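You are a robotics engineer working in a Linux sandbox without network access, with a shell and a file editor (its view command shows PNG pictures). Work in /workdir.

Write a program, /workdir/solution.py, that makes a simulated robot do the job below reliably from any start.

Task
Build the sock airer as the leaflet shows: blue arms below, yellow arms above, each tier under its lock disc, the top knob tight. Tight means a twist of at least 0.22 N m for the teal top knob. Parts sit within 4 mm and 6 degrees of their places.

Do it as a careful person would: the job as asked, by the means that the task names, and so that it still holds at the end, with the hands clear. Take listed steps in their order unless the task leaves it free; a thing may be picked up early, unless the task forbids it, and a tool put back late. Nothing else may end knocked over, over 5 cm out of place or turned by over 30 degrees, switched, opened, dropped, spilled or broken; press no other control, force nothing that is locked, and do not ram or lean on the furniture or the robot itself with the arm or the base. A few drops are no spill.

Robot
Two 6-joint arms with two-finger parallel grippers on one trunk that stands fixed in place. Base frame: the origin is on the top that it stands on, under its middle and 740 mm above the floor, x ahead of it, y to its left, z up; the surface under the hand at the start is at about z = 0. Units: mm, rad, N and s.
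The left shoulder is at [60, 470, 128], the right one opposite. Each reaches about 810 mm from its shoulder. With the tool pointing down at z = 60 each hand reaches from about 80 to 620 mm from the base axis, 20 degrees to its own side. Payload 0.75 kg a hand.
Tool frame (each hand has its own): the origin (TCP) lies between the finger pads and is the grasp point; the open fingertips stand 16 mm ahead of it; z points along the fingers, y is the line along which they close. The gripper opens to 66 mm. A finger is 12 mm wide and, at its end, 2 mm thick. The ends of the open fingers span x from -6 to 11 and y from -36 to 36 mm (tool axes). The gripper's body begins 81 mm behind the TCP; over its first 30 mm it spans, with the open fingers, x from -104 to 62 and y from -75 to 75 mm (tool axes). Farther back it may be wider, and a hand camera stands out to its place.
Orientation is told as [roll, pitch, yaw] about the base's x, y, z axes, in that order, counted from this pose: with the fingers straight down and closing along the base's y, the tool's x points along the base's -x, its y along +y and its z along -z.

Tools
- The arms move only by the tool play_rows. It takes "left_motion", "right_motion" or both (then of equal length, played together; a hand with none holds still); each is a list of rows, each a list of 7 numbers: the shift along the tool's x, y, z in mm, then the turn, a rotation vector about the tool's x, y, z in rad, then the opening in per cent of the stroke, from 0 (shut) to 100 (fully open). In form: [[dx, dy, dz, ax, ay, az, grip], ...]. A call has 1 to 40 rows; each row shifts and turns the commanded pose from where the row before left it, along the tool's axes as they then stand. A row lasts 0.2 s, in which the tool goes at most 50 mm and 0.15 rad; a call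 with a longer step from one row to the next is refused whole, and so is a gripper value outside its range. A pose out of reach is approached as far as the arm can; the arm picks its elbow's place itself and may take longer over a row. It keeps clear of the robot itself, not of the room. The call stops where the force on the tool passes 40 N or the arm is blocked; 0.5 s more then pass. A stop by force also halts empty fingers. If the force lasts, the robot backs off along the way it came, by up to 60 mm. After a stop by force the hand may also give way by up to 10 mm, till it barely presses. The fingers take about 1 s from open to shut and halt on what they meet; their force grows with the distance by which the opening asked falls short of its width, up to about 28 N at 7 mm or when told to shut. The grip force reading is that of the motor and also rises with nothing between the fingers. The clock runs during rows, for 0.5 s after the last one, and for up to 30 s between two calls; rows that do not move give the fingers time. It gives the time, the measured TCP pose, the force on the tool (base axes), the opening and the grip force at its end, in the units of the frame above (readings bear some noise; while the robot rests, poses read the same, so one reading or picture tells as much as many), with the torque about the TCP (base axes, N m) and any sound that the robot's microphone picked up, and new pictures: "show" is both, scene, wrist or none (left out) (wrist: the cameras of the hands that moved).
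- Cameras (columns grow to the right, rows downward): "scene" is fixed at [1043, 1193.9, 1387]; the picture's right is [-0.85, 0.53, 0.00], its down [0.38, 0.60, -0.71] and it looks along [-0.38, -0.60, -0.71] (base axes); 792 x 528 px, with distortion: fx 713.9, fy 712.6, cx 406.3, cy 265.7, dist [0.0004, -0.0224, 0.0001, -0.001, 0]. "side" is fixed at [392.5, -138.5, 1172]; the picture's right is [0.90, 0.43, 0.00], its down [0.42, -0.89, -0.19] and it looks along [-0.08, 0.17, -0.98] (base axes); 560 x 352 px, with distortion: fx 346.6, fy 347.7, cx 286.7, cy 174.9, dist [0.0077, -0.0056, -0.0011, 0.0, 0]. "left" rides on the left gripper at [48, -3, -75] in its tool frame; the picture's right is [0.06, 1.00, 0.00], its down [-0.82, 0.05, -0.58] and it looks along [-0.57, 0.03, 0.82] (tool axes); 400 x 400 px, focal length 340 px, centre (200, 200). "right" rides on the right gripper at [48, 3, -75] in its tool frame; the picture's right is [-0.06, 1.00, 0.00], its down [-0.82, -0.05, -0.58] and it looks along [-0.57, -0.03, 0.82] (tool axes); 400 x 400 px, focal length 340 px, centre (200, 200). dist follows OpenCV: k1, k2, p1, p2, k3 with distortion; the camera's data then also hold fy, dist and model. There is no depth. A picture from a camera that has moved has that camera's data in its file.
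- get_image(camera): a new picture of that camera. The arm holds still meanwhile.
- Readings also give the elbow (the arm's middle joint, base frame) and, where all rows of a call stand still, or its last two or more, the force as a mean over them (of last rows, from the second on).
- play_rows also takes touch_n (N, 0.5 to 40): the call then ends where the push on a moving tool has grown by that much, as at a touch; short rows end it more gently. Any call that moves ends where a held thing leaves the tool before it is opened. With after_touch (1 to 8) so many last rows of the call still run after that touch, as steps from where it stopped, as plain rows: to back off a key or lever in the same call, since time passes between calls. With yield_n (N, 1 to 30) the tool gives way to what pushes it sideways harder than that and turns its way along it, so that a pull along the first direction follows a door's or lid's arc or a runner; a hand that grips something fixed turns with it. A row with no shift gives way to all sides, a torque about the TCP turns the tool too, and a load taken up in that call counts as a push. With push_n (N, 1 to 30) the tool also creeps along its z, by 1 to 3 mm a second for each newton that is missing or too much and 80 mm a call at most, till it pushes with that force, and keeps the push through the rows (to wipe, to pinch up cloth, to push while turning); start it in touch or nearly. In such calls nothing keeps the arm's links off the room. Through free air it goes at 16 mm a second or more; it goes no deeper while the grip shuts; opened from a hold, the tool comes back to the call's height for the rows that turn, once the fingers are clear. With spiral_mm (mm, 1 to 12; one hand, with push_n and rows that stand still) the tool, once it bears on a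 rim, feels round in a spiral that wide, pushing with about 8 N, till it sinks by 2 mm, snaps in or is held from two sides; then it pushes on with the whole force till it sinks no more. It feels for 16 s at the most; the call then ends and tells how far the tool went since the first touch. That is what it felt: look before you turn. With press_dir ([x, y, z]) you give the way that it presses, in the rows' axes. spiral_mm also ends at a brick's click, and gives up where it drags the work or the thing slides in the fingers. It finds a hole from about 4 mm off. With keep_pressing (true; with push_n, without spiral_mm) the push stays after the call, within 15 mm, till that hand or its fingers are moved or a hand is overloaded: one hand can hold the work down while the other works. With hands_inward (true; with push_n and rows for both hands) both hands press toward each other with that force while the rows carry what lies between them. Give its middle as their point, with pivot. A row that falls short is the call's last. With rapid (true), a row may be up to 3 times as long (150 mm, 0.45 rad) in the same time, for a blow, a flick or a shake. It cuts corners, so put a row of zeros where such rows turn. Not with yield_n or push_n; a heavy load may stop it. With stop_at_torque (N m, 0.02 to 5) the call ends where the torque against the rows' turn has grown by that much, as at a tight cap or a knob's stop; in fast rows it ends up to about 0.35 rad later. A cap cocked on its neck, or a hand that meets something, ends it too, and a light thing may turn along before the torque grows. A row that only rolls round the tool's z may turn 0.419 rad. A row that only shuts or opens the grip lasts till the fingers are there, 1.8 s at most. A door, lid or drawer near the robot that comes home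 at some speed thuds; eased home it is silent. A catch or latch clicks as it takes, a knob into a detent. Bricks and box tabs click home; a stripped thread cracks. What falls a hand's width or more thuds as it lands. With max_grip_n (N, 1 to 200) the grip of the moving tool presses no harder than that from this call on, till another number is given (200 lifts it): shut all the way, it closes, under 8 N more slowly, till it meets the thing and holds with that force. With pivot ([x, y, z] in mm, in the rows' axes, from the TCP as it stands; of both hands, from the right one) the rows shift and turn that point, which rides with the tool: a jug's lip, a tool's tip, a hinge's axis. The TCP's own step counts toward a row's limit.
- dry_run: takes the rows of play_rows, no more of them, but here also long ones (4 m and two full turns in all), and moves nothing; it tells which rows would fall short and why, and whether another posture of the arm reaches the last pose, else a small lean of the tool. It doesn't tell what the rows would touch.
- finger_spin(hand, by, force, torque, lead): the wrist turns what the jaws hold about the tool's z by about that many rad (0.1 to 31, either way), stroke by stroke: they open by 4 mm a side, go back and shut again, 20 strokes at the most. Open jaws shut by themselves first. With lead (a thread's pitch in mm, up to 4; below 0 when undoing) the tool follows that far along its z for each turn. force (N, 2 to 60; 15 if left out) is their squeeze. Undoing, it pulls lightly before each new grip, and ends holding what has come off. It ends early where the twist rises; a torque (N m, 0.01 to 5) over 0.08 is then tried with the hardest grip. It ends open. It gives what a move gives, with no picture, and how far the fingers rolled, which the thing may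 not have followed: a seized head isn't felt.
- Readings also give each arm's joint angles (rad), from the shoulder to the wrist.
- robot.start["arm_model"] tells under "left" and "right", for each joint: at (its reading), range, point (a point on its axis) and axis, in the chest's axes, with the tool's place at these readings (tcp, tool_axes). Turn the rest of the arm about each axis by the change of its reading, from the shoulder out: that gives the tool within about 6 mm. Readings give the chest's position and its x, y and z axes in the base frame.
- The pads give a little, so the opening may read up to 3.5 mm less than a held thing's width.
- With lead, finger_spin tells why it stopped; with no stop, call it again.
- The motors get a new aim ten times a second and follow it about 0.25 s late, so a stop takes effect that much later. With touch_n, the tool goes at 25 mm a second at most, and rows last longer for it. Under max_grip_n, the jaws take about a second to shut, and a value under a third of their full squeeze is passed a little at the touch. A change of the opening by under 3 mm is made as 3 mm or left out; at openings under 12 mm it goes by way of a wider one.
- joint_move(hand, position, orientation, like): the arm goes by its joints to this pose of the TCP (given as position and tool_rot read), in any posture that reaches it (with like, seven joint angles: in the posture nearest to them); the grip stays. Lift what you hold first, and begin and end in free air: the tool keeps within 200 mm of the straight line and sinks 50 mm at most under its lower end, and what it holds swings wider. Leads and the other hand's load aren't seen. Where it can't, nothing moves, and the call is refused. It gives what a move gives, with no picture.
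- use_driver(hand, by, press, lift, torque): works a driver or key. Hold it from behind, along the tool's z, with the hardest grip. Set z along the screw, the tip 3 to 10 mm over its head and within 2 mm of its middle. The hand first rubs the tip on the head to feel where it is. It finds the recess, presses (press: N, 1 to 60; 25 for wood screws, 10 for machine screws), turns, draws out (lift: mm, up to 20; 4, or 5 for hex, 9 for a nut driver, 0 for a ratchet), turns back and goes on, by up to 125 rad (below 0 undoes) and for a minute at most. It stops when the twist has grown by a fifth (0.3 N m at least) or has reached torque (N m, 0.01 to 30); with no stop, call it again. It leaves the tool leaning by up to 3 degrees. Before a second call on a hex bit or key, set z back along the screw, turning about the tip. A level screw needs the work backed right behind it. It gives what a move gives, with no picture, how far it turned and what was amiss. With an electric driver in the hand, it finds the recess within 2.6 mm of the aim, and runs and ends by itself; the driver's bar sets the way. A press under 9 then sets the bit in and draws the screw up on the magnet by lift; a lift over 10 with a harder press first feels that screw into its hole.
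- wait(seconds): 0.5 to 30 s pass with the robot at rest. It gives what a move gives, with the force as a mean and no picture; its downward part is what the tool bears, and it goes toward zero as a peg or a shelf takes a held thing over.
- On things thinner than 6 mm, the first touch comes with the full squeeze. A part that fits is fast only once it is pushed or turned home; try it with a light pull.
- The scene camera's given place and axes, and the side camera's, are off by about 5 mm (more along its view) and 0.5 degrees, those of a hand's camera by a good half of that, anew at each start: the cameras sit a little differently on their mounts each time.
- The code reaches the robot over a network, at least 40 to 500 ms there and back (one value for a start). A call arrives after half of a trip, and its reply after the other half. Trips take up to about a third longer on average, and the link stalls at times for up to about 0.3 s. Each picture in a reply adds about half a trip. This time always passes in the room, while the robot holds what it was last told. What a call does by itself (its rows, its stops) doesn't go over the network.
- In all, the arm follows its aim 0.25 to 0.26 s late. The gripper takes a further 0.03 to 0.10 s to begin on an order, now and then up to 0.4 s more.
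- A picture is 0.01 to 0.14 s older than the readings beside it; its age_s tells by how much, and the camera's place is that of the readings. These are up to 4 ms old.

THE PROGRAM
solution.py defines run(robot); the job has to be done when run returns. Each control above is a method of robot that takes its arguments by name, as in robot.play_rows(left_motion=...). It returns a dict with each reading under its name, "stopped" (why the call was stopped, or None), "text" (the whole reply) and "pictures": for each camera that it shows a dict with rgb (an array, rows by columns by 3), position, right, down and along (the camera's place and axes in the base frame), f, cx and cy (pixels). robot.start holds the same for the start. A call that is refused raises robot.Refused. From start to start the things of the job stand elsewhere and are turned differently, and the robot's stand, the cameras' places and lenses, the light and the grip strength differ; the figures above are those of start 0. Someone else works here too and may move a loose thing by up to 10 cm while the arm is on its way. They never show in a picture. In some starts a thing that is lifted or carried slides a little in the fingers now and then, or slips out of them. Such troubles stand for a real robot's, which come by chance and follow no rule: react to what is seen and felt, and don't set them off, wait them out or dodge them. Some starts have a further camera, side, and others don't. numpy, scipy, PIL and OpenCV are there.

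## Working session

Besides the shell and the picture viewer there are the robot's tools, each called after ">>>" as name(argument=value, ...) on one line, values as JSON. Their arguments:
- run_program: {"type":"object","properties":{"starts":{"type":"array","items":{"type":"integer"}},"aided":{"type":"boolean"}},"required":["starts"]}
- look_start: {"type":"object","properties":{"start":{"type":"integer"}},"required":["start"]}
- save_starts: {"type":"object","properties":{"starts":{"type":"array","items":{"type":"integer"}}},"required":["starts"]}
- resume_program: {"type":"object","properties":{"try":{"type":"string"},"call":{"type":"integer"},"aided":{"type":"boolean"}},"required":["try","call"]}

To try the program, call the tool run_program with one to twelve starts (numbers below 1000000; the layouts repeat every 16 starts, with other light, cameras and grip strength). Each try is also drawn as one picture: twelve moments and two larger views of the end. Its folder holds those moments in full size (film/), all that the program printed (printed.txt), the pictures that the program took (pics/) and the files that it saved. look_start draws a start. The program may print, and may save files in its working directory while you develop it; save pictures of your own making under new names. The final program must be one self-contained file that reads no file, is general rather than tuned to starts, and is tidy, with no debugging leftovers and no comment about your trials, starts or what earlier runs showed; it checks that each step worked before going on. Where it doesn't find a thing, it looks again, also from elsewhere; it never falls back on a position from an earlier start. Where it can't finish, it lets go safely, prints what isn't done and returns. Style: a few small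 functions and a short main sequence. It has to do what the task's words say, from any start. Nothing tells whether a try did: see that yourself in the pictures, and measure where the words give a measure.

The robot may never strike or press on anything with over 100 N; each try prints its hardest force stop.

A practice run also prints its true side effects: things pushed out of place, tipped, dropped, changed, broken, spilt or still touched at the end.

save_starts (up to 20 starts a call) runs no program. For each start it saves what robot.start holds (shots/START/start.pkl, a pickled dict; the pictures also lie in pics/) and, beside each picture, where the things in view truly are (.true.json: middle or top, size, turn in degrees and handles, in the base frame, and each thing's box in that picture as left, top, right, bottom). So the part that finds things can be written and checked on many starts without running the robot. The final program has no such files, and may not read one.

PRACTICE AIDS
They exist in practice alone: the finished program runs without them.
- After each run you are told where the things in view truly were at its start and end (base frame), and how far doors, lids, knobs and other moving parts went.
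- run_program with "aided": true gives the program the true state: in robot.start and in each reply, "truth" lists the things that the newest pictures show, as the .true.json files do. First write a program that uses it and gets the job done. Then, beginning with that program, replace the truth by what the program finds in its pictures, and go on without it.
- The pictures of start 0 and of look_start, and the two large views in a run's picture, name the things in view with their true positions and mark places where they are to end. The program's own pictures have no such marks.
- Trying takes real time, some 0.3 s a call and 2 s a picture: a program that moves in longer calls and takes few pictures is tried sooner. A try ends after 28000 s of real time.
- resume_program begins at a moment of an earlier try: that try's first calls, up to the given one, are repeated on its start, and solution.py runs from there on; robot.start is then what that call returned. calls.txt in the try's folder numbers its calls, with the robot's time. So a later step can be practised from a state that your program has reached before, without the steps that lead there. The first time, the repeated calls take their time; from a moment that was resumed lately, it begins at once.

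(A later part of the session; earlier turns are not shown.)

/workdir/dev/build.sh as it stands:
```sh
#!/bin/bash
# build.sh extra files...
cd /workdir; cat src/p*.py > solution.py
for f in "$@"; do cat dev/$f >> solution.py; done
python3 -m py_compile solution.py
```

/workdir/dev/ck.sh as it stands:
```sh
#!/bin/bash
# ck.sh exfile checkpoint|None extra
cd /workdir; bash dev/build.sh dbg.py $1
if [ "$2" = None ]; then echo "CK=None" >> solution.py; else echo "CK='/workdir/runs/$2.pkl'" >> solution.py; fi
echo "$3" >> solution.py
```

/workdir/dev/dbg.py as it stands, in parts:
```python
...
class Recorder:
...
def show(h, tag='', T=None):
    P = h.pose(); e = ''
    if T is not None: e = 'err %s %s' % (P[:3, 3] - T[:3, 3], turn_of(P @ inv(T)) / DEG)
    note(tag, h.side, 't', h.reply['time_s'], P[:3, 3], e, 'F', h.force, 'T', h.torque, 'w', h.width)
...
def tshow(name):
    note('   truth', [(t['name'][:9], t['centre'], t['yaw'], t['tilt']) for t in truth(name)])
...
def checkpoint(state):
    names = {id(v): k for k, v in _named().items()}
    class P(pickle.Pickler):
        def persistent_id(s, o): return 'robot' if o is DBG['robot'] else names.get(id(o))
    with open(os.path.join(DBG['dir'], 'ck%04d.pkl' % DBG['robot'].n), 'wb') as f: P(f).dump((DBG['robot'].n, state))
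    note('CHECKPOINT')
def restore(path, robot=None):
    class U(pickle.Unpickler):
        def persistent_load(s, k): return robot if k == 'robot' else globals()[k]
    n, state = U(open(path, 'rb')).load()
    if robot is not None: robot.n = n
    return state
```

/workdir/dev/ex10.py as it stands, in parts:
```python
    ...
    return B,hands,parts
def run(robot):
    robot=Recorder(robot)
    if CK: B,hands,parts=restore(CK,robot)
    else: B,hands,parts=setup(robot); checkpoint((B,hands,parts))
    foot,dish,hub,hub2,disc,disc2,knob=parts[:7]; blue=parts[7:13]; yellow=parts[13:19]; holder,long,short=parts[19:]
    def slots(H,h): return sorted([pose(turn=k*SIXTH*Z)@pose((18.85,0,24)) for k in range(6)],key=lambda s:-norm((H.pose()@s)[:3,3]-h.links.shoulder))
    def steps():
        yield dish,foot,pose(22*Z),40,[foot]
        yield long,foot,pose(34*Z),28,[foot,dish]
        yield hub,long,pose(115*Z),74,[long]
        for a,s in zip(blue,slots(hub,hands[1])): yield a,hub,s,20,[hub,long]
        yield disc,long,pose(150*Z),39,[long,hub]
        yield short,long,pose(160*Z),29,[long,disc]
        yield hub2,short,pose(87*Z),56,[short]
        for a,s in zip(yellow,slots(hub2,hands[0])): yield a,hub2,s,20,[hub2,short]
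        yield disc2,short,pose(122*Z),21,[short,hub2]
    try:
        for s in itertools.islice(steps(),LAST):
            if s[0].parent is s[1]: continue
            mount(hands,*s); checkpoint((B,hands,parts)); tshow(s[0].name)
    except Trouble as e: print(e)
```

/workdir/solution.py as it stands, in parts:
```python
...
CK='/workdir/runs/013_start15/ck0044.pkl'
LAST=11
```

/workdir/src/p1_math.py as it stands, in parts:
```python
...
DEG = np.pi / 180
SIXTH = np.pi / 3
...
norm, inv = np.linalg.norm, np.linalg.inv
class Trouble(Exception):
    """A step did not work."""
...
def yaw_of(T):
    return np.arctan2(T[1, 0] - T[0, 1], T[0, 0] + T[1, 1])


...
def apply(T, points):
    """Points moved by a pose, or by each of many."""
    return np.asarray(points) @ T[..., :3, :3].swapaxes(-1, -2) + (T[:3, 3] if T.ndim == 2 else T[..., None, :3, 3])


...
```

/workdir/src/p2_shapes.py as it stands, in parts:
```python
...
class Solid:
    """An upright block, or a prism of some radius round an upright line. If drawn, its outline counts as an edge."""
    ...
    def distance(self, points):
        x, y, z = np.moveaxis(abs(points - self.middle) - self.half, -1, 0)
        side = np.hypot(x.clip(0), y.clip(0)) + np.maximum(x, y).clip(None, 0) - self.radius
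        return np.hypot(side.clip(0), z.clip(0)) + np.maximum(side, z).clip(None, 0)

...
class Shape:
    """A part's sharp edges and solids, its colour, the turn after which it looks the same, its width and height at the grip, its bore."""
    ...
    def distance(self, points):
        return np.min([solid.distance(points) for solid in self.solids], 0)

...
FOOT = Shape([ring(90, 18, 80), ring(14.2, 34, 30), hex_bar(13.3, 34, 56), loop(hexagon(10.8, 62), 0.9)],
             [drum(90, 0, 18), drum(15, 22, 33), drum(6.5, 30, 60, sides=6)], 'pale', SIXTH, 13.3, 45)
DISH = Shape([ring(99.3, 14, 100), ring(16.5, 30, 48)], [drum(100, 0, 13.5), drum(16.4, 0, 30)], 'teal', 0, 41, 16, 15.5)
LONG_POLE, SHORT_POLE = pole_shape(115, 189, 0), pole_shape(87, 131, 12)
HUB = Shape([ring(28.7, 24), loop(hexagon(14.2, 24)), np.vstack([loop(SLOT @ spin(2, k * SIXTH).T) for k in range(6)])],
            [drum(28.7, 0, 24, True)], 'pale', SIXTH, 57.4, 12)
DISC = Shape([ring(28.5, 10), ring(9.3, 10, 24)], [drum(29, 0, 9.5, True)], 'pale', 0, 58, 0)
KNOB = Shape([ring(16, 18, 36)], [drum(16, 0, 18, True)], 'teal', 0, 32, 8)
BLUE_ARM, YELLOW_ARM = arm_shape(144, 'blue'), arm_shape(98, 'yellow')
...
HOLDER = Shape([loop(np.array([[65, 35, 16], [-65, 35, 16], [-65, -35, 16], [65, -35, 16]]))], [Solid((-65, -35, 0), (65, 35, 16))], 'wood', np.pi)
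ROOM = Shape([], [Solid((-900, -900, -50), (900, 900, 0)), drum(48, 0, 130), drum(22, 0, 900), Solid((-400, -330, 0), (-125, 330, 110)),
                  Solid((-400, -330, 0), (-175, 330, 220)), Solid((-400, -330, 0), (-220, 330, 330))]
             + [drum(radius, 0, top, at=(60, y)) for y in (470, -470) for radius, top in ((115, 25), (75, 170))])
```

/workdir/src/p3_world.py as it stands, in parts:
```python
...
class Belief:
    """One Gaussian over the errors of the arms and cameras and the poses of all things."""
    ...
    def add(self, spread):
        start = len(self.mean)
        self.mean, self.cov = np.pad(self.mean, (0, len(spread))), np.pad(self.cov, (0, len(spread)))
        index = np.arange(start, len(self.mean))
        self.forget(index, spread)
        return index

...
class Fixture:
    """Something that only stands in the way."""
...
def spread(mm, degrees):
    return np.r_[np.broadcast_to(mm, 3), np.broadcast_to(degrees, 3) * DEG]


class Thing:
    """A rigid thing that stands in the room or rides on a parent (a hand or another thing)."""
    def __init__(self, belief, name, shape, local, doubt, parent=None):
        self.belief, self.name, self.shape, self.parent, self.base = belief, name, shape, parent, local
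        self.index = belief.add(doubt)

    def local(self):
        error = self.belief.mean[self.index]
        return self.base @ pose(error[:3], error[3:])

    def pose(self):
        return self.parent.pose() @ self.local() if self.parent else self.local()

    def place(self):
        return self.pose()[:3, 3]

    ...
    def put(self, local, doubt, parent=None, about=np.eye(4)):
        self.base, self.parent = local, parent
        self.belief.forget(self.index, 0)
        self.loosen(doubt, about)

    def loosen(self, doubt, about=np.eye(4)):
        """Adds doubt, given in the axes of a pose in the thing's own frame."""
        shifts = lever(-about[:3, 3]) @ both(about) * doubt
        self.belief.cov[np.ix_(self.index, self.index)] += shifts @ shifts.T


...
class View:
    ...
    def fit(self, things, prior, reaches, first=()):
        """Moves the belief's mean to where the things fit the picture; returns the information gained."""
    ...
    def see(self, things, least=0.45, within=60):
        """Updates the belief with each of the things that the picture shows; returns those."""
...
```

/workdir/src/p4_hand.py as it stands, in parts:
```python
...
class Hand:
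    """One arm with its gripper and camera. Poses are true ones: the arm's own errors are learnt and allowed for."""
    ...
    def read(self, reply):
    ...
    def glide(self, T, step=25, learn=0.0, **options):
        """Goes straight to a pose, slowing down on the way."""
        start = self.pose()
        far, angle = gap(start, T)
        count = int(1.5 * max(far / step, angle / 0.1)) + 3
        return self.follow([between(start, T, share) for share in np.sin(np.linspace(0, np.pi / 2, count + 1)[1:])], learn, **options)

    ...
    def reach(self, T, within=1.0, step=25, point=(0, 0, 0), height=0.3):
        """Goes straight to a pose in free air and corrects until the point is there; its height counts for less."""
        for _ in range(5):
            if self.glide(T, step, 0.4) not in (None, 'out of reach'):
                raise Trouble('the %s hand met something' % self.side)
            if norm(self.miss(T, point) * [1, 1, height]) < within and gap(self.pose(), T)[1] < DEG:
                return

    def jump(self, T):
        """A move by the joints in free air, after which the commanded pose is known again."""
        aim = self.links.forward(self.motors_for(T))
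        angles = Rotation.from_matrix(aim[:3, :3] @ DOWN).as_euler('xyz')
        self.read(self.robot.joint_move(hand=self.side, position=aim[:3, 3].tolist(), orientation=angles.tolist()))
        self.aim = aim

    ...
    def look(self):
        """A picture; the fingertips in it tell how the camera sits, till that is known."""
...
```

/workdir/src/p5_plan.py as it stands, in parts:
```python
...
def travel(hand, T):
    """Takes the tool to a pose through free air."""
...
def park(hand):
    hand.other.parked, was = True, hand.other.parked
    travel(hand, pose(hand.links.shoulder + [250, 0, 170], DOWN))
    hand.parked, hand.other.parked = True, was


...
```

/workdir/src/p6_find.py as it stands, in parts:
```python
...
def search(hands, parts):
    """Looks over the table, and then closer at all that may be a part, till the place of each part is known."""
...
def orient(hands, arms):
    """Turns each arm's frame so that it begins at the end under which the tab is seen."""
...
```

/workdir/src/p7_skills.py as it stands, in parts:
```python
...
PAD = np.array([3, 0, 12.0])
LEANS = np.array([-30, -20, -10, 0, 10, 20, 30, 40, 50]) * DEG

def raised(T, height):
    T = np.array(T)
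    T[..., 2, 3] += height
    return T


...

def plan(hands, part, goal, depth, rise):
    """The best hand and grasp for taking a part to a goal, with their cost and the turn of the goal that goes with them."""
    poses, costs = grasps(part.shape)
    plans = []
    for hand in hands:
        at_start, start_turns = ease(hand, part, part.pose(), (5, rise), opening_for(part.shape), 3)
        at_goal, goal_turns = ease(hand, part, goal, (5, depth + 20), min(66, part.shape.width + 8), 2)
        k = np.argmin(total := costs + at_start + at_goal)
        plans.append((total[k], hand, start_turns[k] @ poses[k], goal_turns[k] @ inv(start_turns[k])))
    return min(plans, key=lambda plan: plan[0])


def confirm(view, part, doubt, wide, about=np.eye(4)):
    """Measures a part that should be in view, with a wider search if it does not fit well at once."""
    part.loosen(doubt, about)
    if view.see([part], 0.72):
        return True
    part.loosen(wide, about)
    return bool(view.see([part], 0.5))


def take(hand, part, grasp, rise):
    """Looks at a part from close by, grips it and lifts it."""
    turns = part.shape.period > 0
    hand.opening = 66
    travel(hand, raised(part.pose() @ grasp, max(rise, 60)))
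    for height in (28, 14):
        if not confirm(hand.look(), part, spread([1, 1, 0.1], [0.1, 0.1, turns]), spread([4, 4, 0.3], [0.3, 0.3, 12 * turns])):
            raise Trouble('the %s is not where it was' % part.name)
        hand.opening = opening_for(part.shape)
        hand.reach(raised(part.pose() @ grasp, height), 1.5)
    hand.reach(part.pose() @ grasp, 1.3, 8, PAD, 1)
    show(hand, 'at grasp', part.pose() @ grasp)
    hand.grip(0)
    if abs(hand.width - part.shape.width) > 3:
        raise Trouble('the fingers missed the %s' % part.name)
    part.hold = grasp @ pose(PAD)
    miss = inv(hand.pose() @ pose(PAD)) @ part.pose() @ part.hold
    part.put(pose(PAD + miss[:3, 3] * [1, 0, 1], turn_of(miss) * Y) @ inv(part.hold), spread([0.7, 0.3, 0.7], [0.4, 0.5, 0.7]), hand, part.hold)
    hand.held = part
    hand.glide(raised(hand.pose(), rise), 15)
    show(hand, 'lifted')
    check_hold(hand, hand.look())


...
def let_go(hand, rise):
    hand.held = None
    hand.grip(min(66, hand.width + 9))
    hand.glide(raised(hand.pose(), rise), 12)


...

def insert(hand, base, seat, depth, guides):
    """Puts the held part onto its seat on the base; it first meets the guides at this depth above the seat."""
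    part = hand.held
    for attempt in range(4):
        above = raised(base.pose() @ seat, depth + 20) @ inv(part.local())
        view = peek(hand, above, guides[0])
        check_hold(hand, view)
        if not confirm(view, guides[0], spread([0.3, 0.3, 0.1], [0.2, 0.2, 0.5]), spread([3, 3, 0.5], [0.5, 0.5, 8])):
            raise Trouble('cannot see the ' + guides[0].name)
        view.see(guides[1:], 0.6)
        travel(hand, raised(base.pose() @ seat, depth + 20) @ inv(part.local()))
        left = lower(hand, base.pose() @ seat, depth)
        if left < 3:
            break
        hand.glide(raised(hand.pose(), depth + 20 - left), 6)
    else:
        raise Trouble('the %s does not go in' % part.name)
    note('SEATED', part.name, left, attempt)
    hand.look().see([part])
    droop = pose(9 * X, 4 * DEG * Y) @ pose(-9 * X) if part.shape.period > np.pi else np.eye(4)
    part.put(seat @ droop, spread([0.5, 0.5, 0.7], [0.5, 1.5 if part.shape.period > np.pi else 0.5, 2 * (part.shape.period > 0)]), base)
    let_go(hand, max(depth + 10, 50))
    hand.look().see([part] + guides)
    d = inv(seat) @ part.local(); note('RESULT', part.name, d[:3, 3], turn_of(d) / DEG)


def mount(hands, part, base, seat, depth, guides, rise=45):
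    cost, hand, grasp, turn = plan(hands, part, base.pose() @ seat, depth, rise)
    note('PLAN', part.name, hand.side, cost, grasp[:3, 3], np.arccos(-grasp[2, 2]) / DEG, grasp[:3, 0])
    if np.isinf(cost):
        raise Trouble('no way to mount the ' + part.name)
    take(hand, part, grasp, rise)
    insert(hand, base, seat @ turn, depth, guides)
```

View /workdir/tmp/a.png

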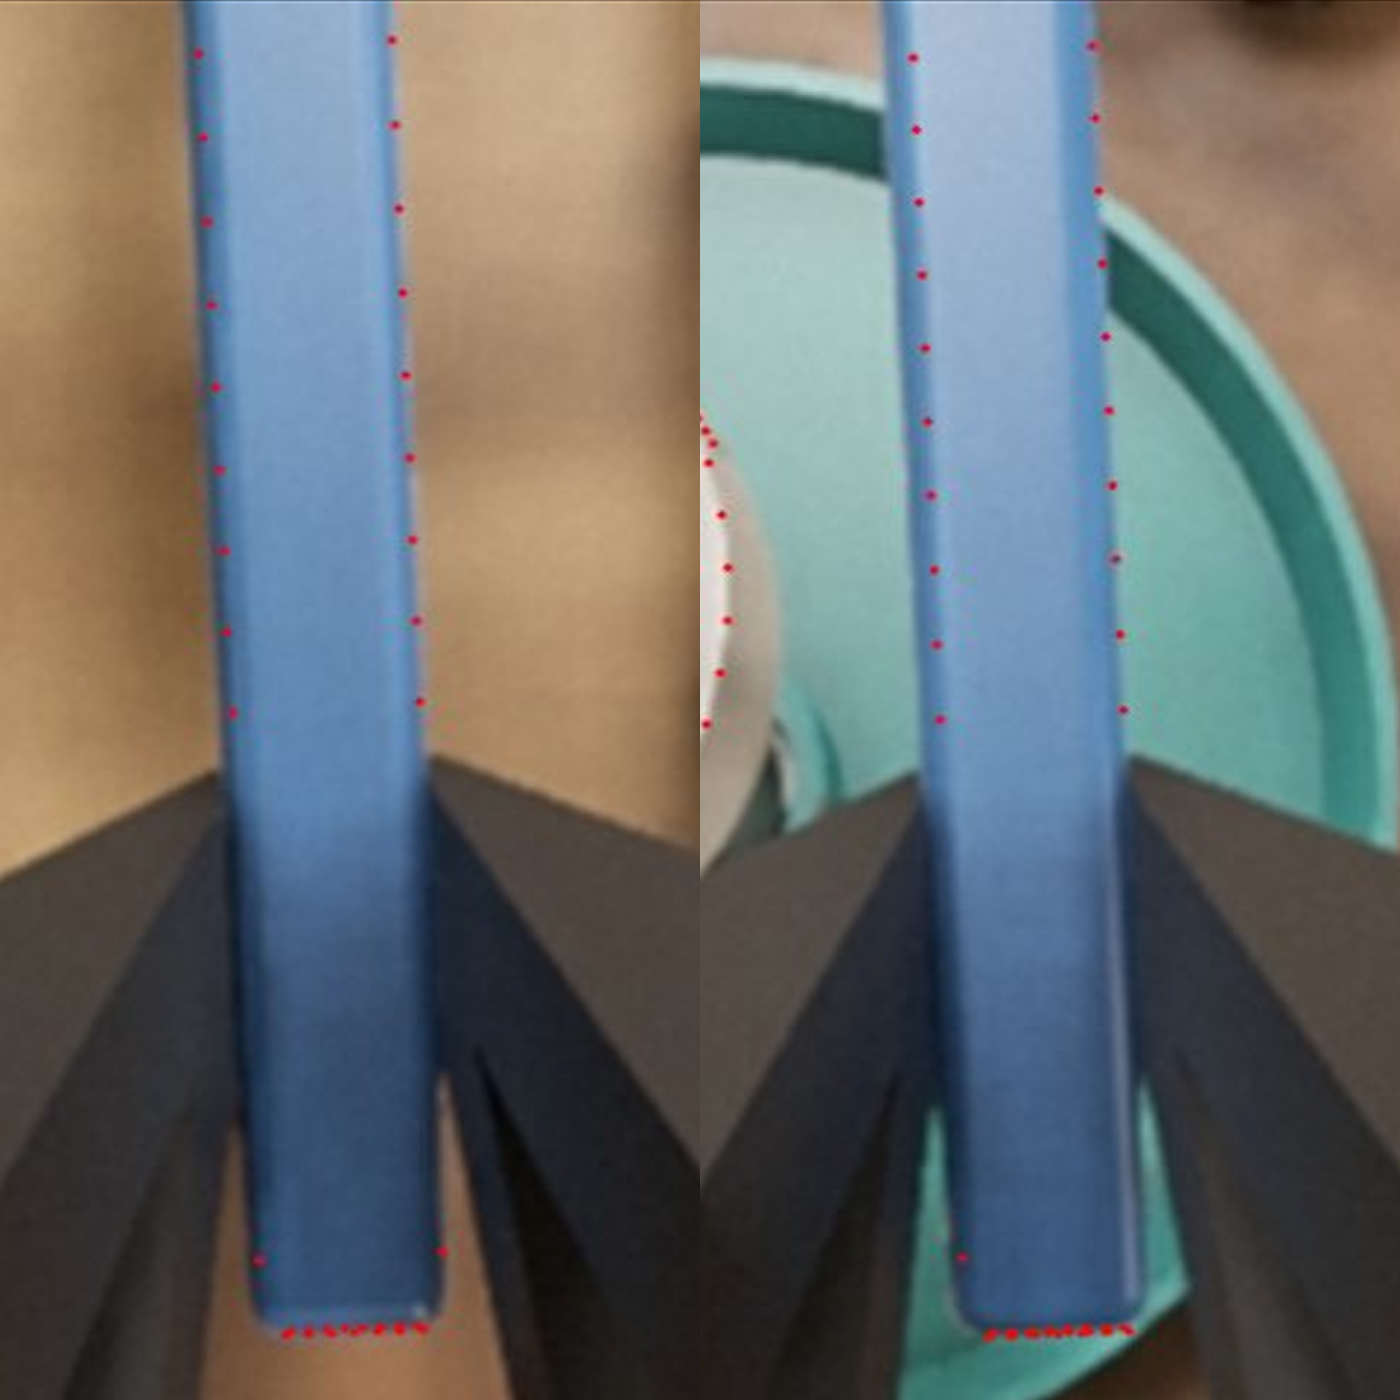

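```bash
cd /workdir && python3 - <<'E'
def sub(f,a,b):
    s=open(f).read(); assert a in s,(f,a); open(f,'w').write(s.replace(a,b))
f='src/p7_skills.py'
sub(f,'''    """Measures a part that should be in view, with a wider search if it does not fit well at once."""
    part.loosen(doubt, about)
    if view.see([part], 0.72):
        return True
    part.loosen(wide, about)
    return bool(view.see([part], 0.5))
''','''    """Measures a part that should be in view, with a wider search if it does not fit at once."""
    for more in (doubt, wide):
        part.loosen(more, about)
        if view.see([part], 0.55):
            return True
    return False
''')
sub(f,'''    for height in (28, 14):
        if not confirm(hand.look(), part, spread([1, 1, 0.1], [0.1, 0.1, turns]), spread([4, 4, 0.3], [0.3, 0.3, 12 * turns])):
''','''    wide = spread([4, 4, 0.3], [0.3, 0.3, 15 if part.shape.period == SIXTH else 3 * turns])
    for height, doubt in ((28, wide), (14, wide / 5)):
        if not confirm(hand.look(), part, doubt, wide):
''')
s=open(f).read()
a=s.index("def mount(")
s=s[:a]+'''def set_down(hand, T):
    """Stands the held part on the table."""
    part = hand.held
    travel(hand, raised(T, 40) @ inv(part.local()))
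    for level in (16, 5):
        hand.reach(raised(T, level) @ inv(part.local()), 1.5, 8, PAD, 0.5)
    hand.glide(raised(T, -2) @ inv(part.local()), 4)
    show(hand, 'set down', T @ inv(part.local()))
    here = part.pose()
    part.put(pose(here[:3, 3] * [1, 1, 0] + T[2, 3] * Z, yaw_of(here) * Z), spread([2, 2, 0.3], [0.2, 0.2, 2 * (part.shape.period > 0)]))
    let_go(hand, 45)
    if not hand.look().see([part]):
        raise Trouble('the %s is not where it was put' % part.name)


def pick(hands, part, goal, depth):
    """Takes the part so that it can go to the goal; returns the hand and the turn of the goal that suits it."""
    cost, hand, grasp, turn = plan(hands, part, goal, depth)
    note('PLAN', part.name, hand.side, cost, grasp[:3, 3], np.arccos(-grasp[2, 2]) / DEG, grasp[:3, 0])
    if np.isinf(cost):
        raise Trouble('no way to move the ' + part.name)
    take(hand, part, grasp)
    return hand, turn


def move(hands, part, goal):
    hand, turn = pick(hands, part, goal, 20)
    set_down(hand, goal @ turn)


def mount(hands, part, base, seat, depth):
    hand, turn = pick(hands, part, base.pose() @ seat, depth)
    insert(hand, base, seat @ turn, depth)
'''
s=s.replace("def plan(hands, part, goal, depth, rise):","def plan(hands, part, goal, depth):").replace("(5, rise), opening_for","(5, RISE), opening_for")
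s=s.replace("def take(hand, part, grasp, rise):","def take(hand, part, grasp):").replace("max(rise, 60)","60").replace("hand.glide(raised(hand.pose(), rise), 15)","hand.glide(raised(hand.pose(), RISE), 15)")
s=s.replace("LEANS = np","RISE = 45\nLEANS = np")
s=s.replace("def insert(hand, base, seat, depth, guides):","def insert(hand, base, seat, depth):")
s=s.replace('''it first meets the guides at this depth above the seat."""
    part = hand.held
''','''the two first meet at this depth above the seat."""
    part = hand.held
    guides = [base] + [thing for thing in hand.belief.things if thing is base.parent or thing.parent is base and thing.shape.period < np.pi][-2:]
''')
open(f,'w').write(s)
open('src/p8_main.py','w').write('''
# ---------------------------------------------------------------- the job

KIT = (('foot', FOOT, 1), ('dish', DISH, 1), ('long pole', LONG_POLE, 1), ('short pole', SHORT_POLE, 1), ('hub', HUB, 2), ('lock disc', DISC, 2),
       ('knob', KNOB, 1), ('blue arm', BLUE_ARM, 6), ('yellow arm', YELLOW_ARM, 6), ('pole holder', HOLDER, 1))
SMALL = (HUB, DISC, KNOB)


def survey(robot):
    """Finds all parts; returns the hands and the parts of each shape."""
    belief = Belief()
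    hands = [Hand(robot, belief, side) for side in ('left', 'right')]
    hands[0].other, hands[1].other = hands[::-1]
    kit = {shape: [Thing(belief, name, shape, np.eye(4), spread(0, 0)) for _ in range(count)] for name, shape, count in KIT}
    belief.fixtures = [Fixture(ROOM), Fixture(UNSEEN)]
    for hand in hands:
        hand.jump(raised(hand.pose(), 270 - hand.pose()[2, 3]))
    for hand in hands:
        park(hand)
    search(hands, sum(kit.values(), []))
    belief.fixtures.pop()
    for shape in (BLUE_ARM, YELLOW_ARM):
        orient(hands, kit[shape])
        slab = Shape([], [Solid((-10, -30, -50), (2 * shape.solids[0].half[0], 30, -22))])
        belief.fixtures += [Fixture(slab, arm.pose()) for arm in kit[shape]]
    return hands, kit


def leaflet(hands, kit):
    """The leaflet's steps up to the knob: the part, what it goes on, its seat there and the depth of the fit."""
    (foot,), (dish,), (long,), (short,) = (kit[shape] for shape in (FOOT, DISH, LONG_POLE, SHORT_POLE))
    yield dish, foot, pose(22 * Z), 40
    for tier, (pole, base, height, shape) in enumerate(((long, foot, 34, BLUE_ARM), (short, long, 160, YELLOW_ARM))):
        hub, body, end = kit[HUB][tier], pole.shape.solids[0].half[2] * 2, pole.shape.top
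        yield pole, base, pose(height * Z), base.shape.top + 2 - height
        yield hub, pole, pose(body * Z), end + 2 - body
        shoulder = min((hand.links.shoulder for hand in hands), key=lambda shoulder: norm(shoulder - kit[shape][0].place()))
        slots = sorted((pose(turn=k * SIXTH * Z) @ pose((18.85, 0, 24)) for k in range(6)), key=lambda slot: -norm(apply(hub.pose(), slot[:3, 3]) - shoulder))
        for arm, slot in zip(kit[shape], slots):
            yield arm, hub, slot, 20
        yield kit[DISC][tier], pole, pose((body + 35) * Z), end + 2 - body - 35


def nearest_first(kit, point):
    for parts in kit.values():
        parts.sort(key=lambda part: norm((part.place() - point)[:2]))


def in_the_way(kit, point):
    """The small parts that would lie under the airer at this point."""
    return [part for shape in SMALL for part in kit[shape] if norm((part.place() - point)[:2]) < (160 if part is kit[HUB][0] else 245)]


def room_at(belief, point, skip):
    """How far a point on the table is from everything that stands on it."""
    column = point * [1, 1, 0] + np.outer([12, 30], Z)
    solids = [(inv(thing.pose()), solid) for thing in belief.things + belief.fixtures if thing not in skip for solid in thing.shape.solids]
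    return min(solid.distance(apply(back, column)).min() for back, solid in solids if solid is not ROOM.solids[0])


def rehearse(hands, kit, site):
    """What it would cost to build the airer with its foot at this pose."""
    belief, parts = hands[0].belief, sum(kit.values(), [])
    before = belief.mean.copy(), belief.cov.copy(), belief.things, [(part.base, part.parent) for part in parts]
    nearest_first(kit, site[:3, 3])
    costs = [0.3 * len(in_the_way(kit, site[:3, 3]))]
    belief.things = [thing for thing in belief.things if thing.shape not in SMALL]
    kit[FOOT][0].put(site, 0)
    for part, base, seat, depth in leaflet(hands, kit):
        if part.shape in SMALL:
            belief.things.append(part)
        else:
            costs.append(min(12, plan(hands, part, base.pose() @ seat, depth)[0]))
        part.put(seat, 0, base)
    belief.mean, belief.cov, belief.things, places = before
    for part, (base, parent) in zip(parts, places):
        part.base, part.parent = base, parent
    note('site', site[:2, 3], round(yaw_of(site) / DEG), np.round(costs, 1), sum(costs))
    return sum(costs)


def choose_site(hands, kit):
    """The pose of the foot at which both hands can best reach all that they have to."""
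    skip = kit[FOOT] + [part for shape in SMALL for part in kit[shape]]
    points = [np.array([x, y, 0.0]) for x in (175, 205) for y in (-50, -15, 20, 55, 90)] + [kit[FOOT][0].place()]
    sites = [pose(point, SIXTH / 2 * Z) for point in points[:-1] if room_at(hands[0].belief, point, skip) > 112] + [pose(points[-1], SIXTH / 2 * Z)]
    site = min(sites, key=lambda site: rehearse(hands, kit, site))
    nearest_first(kit, site[:3, 3])
    return site


def free_spot(hands, part, site):
    """A pose on the table, away from the site and from other things, to which the part can be taken."""
    grid = np.array([[x, y, 0.0] for x in range(40, 450, 25) for y in range(-400, 401, 25)])
    grid = grid[norm(grid - site[:3, 3], axis=1) > part.shape.size + 240]
    spots = (pose(point) for point in sorted(grid, key=lambda point: norm(point - part.place()))
             if room_at(part.belief, point, [part]) > part.shape.size + 35)
    costs = [(plan(hands, part, spot, 20)[0] + k / 50, k, spot) for k, spot in enumerate(itertools.islice(spots, 30))]
    return min(costs)[2]


def prepare(hands, kit):
    """Clears a site for the airer and stands the foot there."""
    site = choose_site(hands, kit)
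    for part in in_the_way(kit, site[:3, 3]):
        move(hands, part, free_spot(hands, part, site))
    move(hands, kit[FOOT][0], site)
''')
sub('src/p2_shapes.py',"ROOM = Shape(","UNSEEN = Shape([], [Solid((-150, -650, 0), (600, 650, 205))])\nROOM = Shape(")
sub('src/p3_world.py',"        self.index = belief.add(doubt)\n","        self.index, self.vote, self.score, self.hold = belief.add(doubt), 0.0, (0, 0), np.eye(4)\n")
open('dev/ex12.py','w').write('''
def run(robot):
    robot=Recorder(robot); t0=time.process_time()
    try:
        if CK: hands,kit,done=restore(CK,robot)
        else: hands,kit=survey(robot); done=-1; checkpoint((hands,kit,done))
        if done<0 and LAST>=0:
            prepare(hands,kit); done=0; checkpoint((hands,kit,done)); tshow('foot')
        for s in itertools.islice(leaflet(hands,kit),max(done,0),max(LAST,0)):
            mount(hands,*s); done+=1; checkpoint((hands,kit,done)); tshow(s[0].name.split()[-2 if 'arm' in s[0].name else -1])
    except Trouble as e: print(e)
    note('cpu',time.process_time()-t0)
''')
E
cat > tmp/s.py <<'E'
exec(open('/workdir/dev/lib.py').read())
for ck in sys.argv[1:]:
    B,hands,parts=restore(ck)
    kit={shape:[p for p in parts if p.shape is shape] for _,shape,_ in KIT}
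    for shape in (BLUE_ARM, YELLOW_ARM):
        slab = Shape([], [Solid((-10, -30, -50), (2 * shape.solids[0].half[0], 30, -22))])
        B.fixtures += [Fixture(slab, arm.pose()) for arm in kit[shape]]
    note=print; t=time.time()
    site=choose_site(hands,kit); print(site[:2,3],time.time()-t)
    for p in in_the_way(kit,site[:3,3]): print(p.name,p.place(),free_spot(hands,p,site)[:3,3],time.time()-t)
    print(hands[0].links.tool)
E
python3 tmp/s.py runs/013_start15/ck0044.pkl runs/013_start1/ck0050.pkl
```

```text
site [175. -50.] 30 [ 0.6  0.1  0.1  0.8  0.7  0.8  0.6  0.6  0.8  0.6  2.1  2.7 12.  12.  12.   1.2] 47.77531929052418
site [175. -15.] 30 [0.6 0.1 0.  0.8 0.8 0.7 0.6 0.6 0.9 0.5 1.8 1.7 2.6 2.1 1.  1.1] 16.02828624574375
site [175.  20.] 30 [0.3 0.1 0.  1.  1.  1.  0.7 0.7 0.9 0.3 1.7 1.3 1.8 1.4 0.7 1. ] 14.006234820052446
site [175.  55.] 30 [0.6 0.1 0.  1.3 1.2 1.5 0.8 1.  1.  0.2 1.3 1.1 1.4 1.2 0.7 0.9] 14.33891893541204
site [175.  90.] 30 [0.9 0.2 0.  1.8 1.5 2.6 1.6 1.6 1.1 0.1 1.1 1.1 1.4 1.  0.7 0.8] 17.57204250059709
site [205. -50.] 30 [ 0.6  0.1  0.2  0.8  0.7  0.7  0.6  0.6  0.7  0.9  1.9  2.4 12.  12.   1.8  1.1] 37.130340246264495
site [205. -15.] 30 [ 0.6  0.1  0.1  1.   0.8  0.7  0.6  0.6  0.8  0.6  1.6  1.7 12.  12.   0.9  0.9] 35.143238979852924
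site [205.  20.] 30 [0.9 0.1 0.  1.1 1.1 1.1 0.7 0.6 0.8 0.3 1.8 1.3 2.2 2.  0.7 0.8] 15.689314001847478
site [205.  55.] 30 [1.2 0.1 0.  1.4 1.2 1.7 1.1 0.7 0.9 0.2 1.4 1.2 1.5 1.5 0.7 0.8] 15.452393865353736
site [205.  90.] 30 [ 1.2  0.2  0.   1.7  1.6  3.2 12.   0.8  0.9  0.2  1.2  1.1  1.4  1.2  0.7  0.7] 28.24853026248234
site [173.47  73.42] 30 [0.6 0.1 0.  1.6 1.4 1.9 1.1 1.4 1.1 0.1 1.3 1.1 1.3 1.1 0.7 0.9] 15.659434583132139
[175.  20.] 10.569612264633179
hub [ 297.32 -115.33    0.55] [ 390. -150.    0.] 12.56550669670105
199.72423488400202
site [175. -50.] 30 [ 0.   0.1  0.1  0.8  0.7  0.8  0.6  0.6  0.8  0.6  2.1  2.7 12.  12.  12.   1.2] 47.21186502224781
site [175. -15.] 30 [0.  0.1 0.  0.8 0.8 0.7 0.6 0.6 0.9 0.5 1.8 1.7 2.6 2.1 1.  1.1] 15.46066780636541
site [175.  20.] 30 [0.9 0.1 0.  1.  1.  1.  0.7 0.7 0.9 0.3 1.6 1.3 1.8 1.4 0.7 1. ] 14.61029483432096
site [175.  55.] 30 [0.9 0.1 0.  1.4 1.2 1.5 0.8 1.  1.  0.2 1.4 1.2 1.6 1.2 0.7 0.9] 14.920628922470389
site [175.  90.] 30 [1.2 0.1 0.  1.9 1.6 2.6 1.6 1.6 1.1 0.1 1.3 1.2 1.4 1.  0.7 0.8] 18.212114498342046
site [205. -50.] 30 [ 0.3  0.1  0.2  0.8  0.7  0.7  0.6  0.6  0.7  0.8  1.9  2.4 12.  12.   1.8  1.1] 36.862720943969684
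site [205. -15.] 30 [ 0.6  0.1  0.1  1.   0.8  0.7  0.7  0.6  0.8  0.6  2.3  1.7 12.  12.   0.9  0.9] 35.814670998962775
site [205.  20.] 30 [0.9 0.1 0.  1.1 1.1 1.1 0.7 0.6 0.8 0.3 1.8 1.3 2.2 2.  0.7 0.8] 15.738811678323462
site [205.  55.] 30 [1.2 0.1 0.  1.4 1.2 1.7 1.1 0.7 0.9 0.2 1.6 1.2 1.9 1.4 0.7 0.8] 16.041632067605967
site [205.  90.] 30 [ 1.2  0.2  0.   1.9  1.6  3.2 12.   0.8  0.9  0.2  2.1  1.4  1.6  1.2  0.7  0.7] 29.718769857763906
site [182.49  45.68] 30 [0.9 0.1 0.  1.3 1.1 1.3 0.8 0.8 1.  0.2 1.4 1.2 1.6 1.3 0.7 0.9] 14.524907810454465
[182.49  45.68] 10.535751342773438
hub [398.96   1.31   0.19] [440. -50.   0.] 12.210742712020874
disc [159.87 233.05   0.03] [ 415. -100.    0.] 13.466850519180298
knob [279.77 209.71  -0.15] [440. 175.   0.] 15.51728868484497
199.72428495303217
```

```bash
cd /workdir && bash dev/ck.sh ex12.py None LAST=19
```

```text
(no output)
```

>>> run_program(starts=[15,14,4,7], aided=true)

```text
start 15: the program ran to its end; ended at 1320 s after 699 calls; force stops 0; side effects: none; picture: runs/019_start15/film.png
truly, at the start (base frame, mm): airer foot middle [184.0, 75.0, 31.0], turned 93.0 degrees; teal drip dish middle [62.0, -250.0, 15.0], turned 86.0 degrees; long airer pole middle [-2.0, 226.0, 111.0], turned 97.0 degrees; white hub middle [309.0, -110.0, 12.0], turned -90.0 degrees; long blue arm middle [453.0, -289.0, 33.0], turned 90.0 degrees; long blue arm middle [409.0, -290.0, 33.0], turned 90.0 degrees; long blue arm middle [365.0, -290.0, 33.0], turned 90.0 degrees; long blue arm middle [321.0, -290.0, 33.0], turned 90.0 degrees; long blue arm middle [277.0, -290.0, 33.0], turned 90.0 degrees; long blue arm middle [233.0, -291.0, 33.0], turned 90.0 degrees; grey lock disc middle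 [409.0, 196.0, 5.0], turned -140.0 degrees; short airer pole middle [-10.0, 295.0, 88.0], turned 97.0 degrees; white hub middle [356.0, 82.0, 12.0], turned -85.0 degrees; short yellow arm middle [453.0, 358.0, 33.0], turned 87.0 degrees; short yellow arm middle [409.0, 360.0, 33.0], turned 87.0 degrees; short yellow arm middle [365.0, 362.0, 33.0], turned 87.0 degrees
truly, at the end (base frame, mm): airer foot middle [174.0, 18.0, 31.0], turned 151.0 degrees; teal drip dish middle [174.0, 18.0, 37.0], turned -48.0 degrees; long airer pole middle [174.0, 18.0, 129.0], turned 31.0 degrees; white hub middle [174.0, 18.0, 161.0], turned -28.0 degrees; long blue arm middle [176.0, -67.0, 156.0], turned -88.0 degrees; long blue arm middle [102.0, -27.0, 156.0], turned -148.0 degrees; long blue arm middle [249.0, -22.0, 156.0], turned -28.0 degrees; long blue arm middle [100.0, 58.0, 156.0], turned 152.0 degrees; long blue arm middle [246.0, 62.0, 156.0], turned 32.0 degrees; long blue arm middle [172.0, 102.0, 156.0], turned 92.0 degrees; grey lock disc middle [174.0, 17.0, 322.0], turned -76.0 degrees; short airer pole middle [174.0, 18.0, 267.0], turned -149.0 degrees; white hub middle [174.0, 17.0, 292.0], turned 152.0 degrees; short yellow arm middle [172.0, 79.0, 288.0], turned 92.0 degrees; short yellow arm middle [120.0, 46.0, 288.0], turned 152.0 degrees; short yellow arm middle [227.0, 50.0, 288.0], turned 32.0 degrees

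start 14: the program ran to its end; ended at 381 s after 109 calls; force stops 0; side effects: none; picture: runs/019_start14/film.png
truly, at the start (base frame, mm): airer foot middle [220.0, -50.0, 31.0], turned 90.0 degrees; teal drip dish middle [34.0, -264.0, 15.0], turned -90.0 degrees; long airer pole middle [41.0, 182.0, 111.0], turned 113.0 degrees; white hub middle [367.0, -127.0, 12.0], turned 178.0 degrees; long blue arm middle [435.0, -268.0, 33.0], turned 102.0 degrees; long blue arm middle [392.0, -277.0, 33.0], turned 102.0 degrees; long blue arm middle [349.0, -286.0, 33.0], turned 102.0 degrees; long blue arm middle [306.0, -294.0, 33.0], turned 102.0 degrees; long blue arm middle [263.0, -303.0, 33.0], turned 102.0 degrees; long blue arm middle [220.0, -312.0, 33.0], turned 102.0 degrees; grey lock disc middle [241.0, 100.0, 5.0], turned -126.0 degrees; short airer pole middle [13.0, 246.0, 88.0], turned 113.0 degrees; white hub middle [453.0, 6.0, 12.0], turned -159.0 degrees; short yellow arm middle [348.0, 198.0, 33.0], turned 59.0 degrees; short yellow arm middle [310.0, 221.0, 33.0], turned 59.0 degrees; short yellow arm middle [272.0, 243.0, 33.0], turned 59.0 degrees
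truly, at the end (base frame, mm): airer foot middle [215.0, -59.0, 31.0], turned 90.0 degrees; teal drip dish middle [34.0, -264.0, 15.0], turned -90.0 degrees; long airer pole middle [41.0, 182.0, 111.0], turned 113.0 degrees; white hub middle [367.0, -127.0, 12.0], turned 178.0 degrees; long blue arm middle [435.0, -268.0, 33.0], turned 102.0 degrees; long blue arm middle [392.0, -277.0, 33.0], turned 102.0 degrees; long blue arm middle [349.0, -286.0, 33.0], turned 102.0 degrees; long blue arm middle [306.0, -294.0, 33.0], turned 102.0 degrees; long blue arm middle [263.0, -303.0, 33.0], turned 102.0 degrees; long blue arm middle [220.0, -312.0, 33.0], turned 102.0 degrees; grey lock disc middle [402.0, 306.0, 5.0], turned -36.0 degrees; short airer pole middle [13.0, 246.0, 88.0], turned 113.0 degrees; white hub middle [453.0, 6.0, 12.0], turned -159.0 degrees; short yellow arm middle [348.0, 198.0, 33.0], turned 59.0 degrees; short yellow arm middle [310.0, 221.0, 33.0], turned 59.0 degrees; short yellow arm middle [272.0, 243.0, 33.0], turned 59.0 degrees
lost hold of the foot

start 4: the program ran to its end; ended at 357 s after 105 calls; force stops 0; side effects: none; picture: runs/019_start4/film.png
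truly, at the start (base frame, mm): airer foot middle [252.0, -30.0, 31.0], turned -97.0 degrees; teal drip dish middle [-34.0, -266.0, 15.0], turned 16.0 degrees; long airer pole middle [-25.0, 230.0, 111.0], turned 56.0 degrees; white hub middle [427.0, -36.0, 12.0], turned 179.0 degrees; long blue arm middle [438.0, -234.0, 33.0], turned 108.0 degrees; long blue arm middle [396.0, -248.0, 33.0], turned 108.0 degrees; long blue arm middle [354.0, -261.0, 33.0], turned 108.0 degrees; long blue arm middle [312.0, -275.0, 33.0], turned 108.0 degrees; long blue arm middle [271.0, -288.0, 33.0], turned 108.0 degrees; long blue arm middle [229.0, -302.0, 33.0], turned 108.0 degrees; grey lock disc middle [248.0, 134.0, 5.0], turned 118.0 degrees; short airer pole middle [15.0, 288.0, 88.0], turned 56.0 degrees; white hub middle [419.0, 151.0, 12.0], turned 116.0 degrees; short yellow arm middle [373.0, 397.0, 33.0], turned 108.0 degrees; short yellow arm middle [331.0, 383.0, 33.0], turned 108.0 degrees; short yellow arm middle [289.0, 369.0, 33.0], turned 108.0 degrees
truly, at the end (base frame, mm): airer foot middle [252.0, -30.0, 31.0], turned -97.0 degrees; teal drip dish middle [-34.0, -266.0, 15.0], turned 16.0 degrees; long airer pole middle [-25.0, 230.0, 111.0], turned 56.0 degrees; white hub middle [427.0, -36.0, 12.0], turned 179.0 degrees; long blue arm middle [438.0, -234.0, 33.0], turned 108.0 degrees; long blue arm middle [396.0, -248.0, 33.0], turned 108.0 degrees; long blue arm middle [354.0, -261.0, 33.0], turned 108.0 degrees; long blue arm middle [312.0, -275.0, 33.0], turned 108.0 degrees; long blue arm middle [271.0, -288.0, 33.0], turned 108.0 degrees; long blue arm middle [229.0, -302.0, 33.0], turned 108.0 degrees; grey lock disc middle [329.0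, 228.0, 5.0], turned -152.0 degrees; short airer pole middle [15.0, 288.0, 88.0], turned 56.0 degrees; white hub middle [419.0, 151.0, 12.0], turned 116.0 degrees; short yellow arm middle [373.0, 397.0, 33.0], turned 108.0 degrees; short yellow arm middle [331.0, 383.0, 33.0], turned 108.0 degrees; short yellow arm middle [289.0, 369.0, 33.0], turned 108.0 degrees
the foot is not where it was

start 7: the program ran to its end; ended at 425 s after 88 calls; force stops 0; side effects: none; picture: runs/019_start7/film.png
truly, at the start (base frame, mm): airer foot middle [220.0, 50.0, 31.0], turned 90.0 degrees; teal drip dish middle [49.0, -245.0, 15.0], turned 94.0 degrees; long airer pole middle [107.0, 235.0, 111.0], turned 100.0 degrees; white hub middle [436.0, -52.0, 12.0], turned -97.0 degrees; long blue arm middle [439.0, -248.0, 33.0], turned 88.0 degrees; long blue arm middle [395.0, -247.0, 33.0], turned 88.0 degrees; long blue arm middle [351.0, -245.0, 33.0], turned 88.0 degrees; long blue arm middle [307.0, -244.0, 33.0], turned 88.0 degrees; long blue arm middle [263.0, -242.0, 33.0], turned 88.0 degrees; long blue arm middle [219.0, -241.0, 33.0], turned 88.0 degrees; grey lock disc middle [388.0, 81.0, 5.0], turned -57.0 degrees; short airer pole middle [95.0, 304.0, 88.0], turned 100.0 degrees; white hub middle [354.0, -100.0, 12.0], turned 174.0 degrees; short yellow arm middle [410.0, 329.0, 33.0], turned 66.0 degrees; short yellow arm middle [370.0, 346.0, 33.0], turned 66.0 degrees; short yellow arm middle [329.0, 364.0, 33.0], turned 66.0 degrees
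truly, at the end (base frame, mm): airer foot middle [220.0, 50.0, 31.0], turned 90.0 degrees; teal drip dish middle [49.0, -245.0, 15.0], turned 94.0 degrees; long airer pole middle [107.0, 235.0, 111.0], turned 100.0 degrees; white hub middle [436.0, -52.0, 12.0], turned -97.0 degrees; long blue arm middle [439.0, -248.0, 33.0], turned 88.0 degrees; long blue arm middle [395.0, -247.0, 33.0], turned 88.0 degrees; long blue arm middle [351.0, -245.0, 33.0], turned 88.0 degrees; long blue arm middle [307.0, -244.0, 33.0], turned 88.0 degrees; long blue arm middle [263.0, -242.0, 33.0], turned 88.0 degrees; long blue arm middle [219.0, -241.0, 33.0], turned 88.0 degrees; grey lock disc middle [388.0, 81.0, 5.0], turned -57.0 degrees; short airer pole middle [95.0, 304.0, 88.0], turned 100.0 degrees; white hub middle [354.0, -100.0, 12.0], turned 174.0 degrees; short yellow arm middle [410.0, 329.0, 33.0], turned 66.0 degrees; short yellow arm middle [370.0, 346.0, 33.0], turned 66.0 degrees; short yellow arm middle [329.0, 364.0, 33.0], turned 66.0 degrees
cannot tell the ends of a blue arm apart
```

```bash
cd /workdir; for d in runs/019_*; do echo $d; grep -E "SEATED|cpu" $d/notes.txt | cut -c1-60 | tr '\n' ';'; echo; done
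```

```text
runs/019_start14
[109] cpu 94.22314533000001;
runs/019_start15
[114] SEATED dish -1.9581227108988486 0;[141] SEATED long pole -1.962694793444598 0;[172] SEATED hub -0.3708858316482804 0;[202] SEATED blue arm 0.7092492103329278 0;[231] SEATED blue arm 1.59809375190693 0;[260] SEATED blue arm 2.1931789448567827 0;[287] SEATED blue arm 2.5268663457025866 0;[317] SEATED blue arm 2.6352110893143674 0;[348] SEATED blue arm 1.7018330513438684 0;[380] SEATED lock disc 0.937868219068207 0;[438] SEATED short pole -1.416611435583775 2;[472] SEATED hub -1.9234135433099482 0;[502] SEATED yellow arm 0.4059789518476009 0;[533] SEATED yellow arm -0.24757161655679738 0;[568] SEATED yellow arm 2.579377197767485 0;[599] SEATED yellow arm -1.171532492915503 0;[630] SEATED yellow arm -1.0781666076899228 0;[661] SEATED yellow arm -0.8964198917046815 0;[695] SEATED lock disc -1.6135169369815685 0;[699] cpu 131.882166862;
runs/019_start4
[105] cpu 89.719753643;
runs/019_start7
[88] cpu 133.02338800599998;
```

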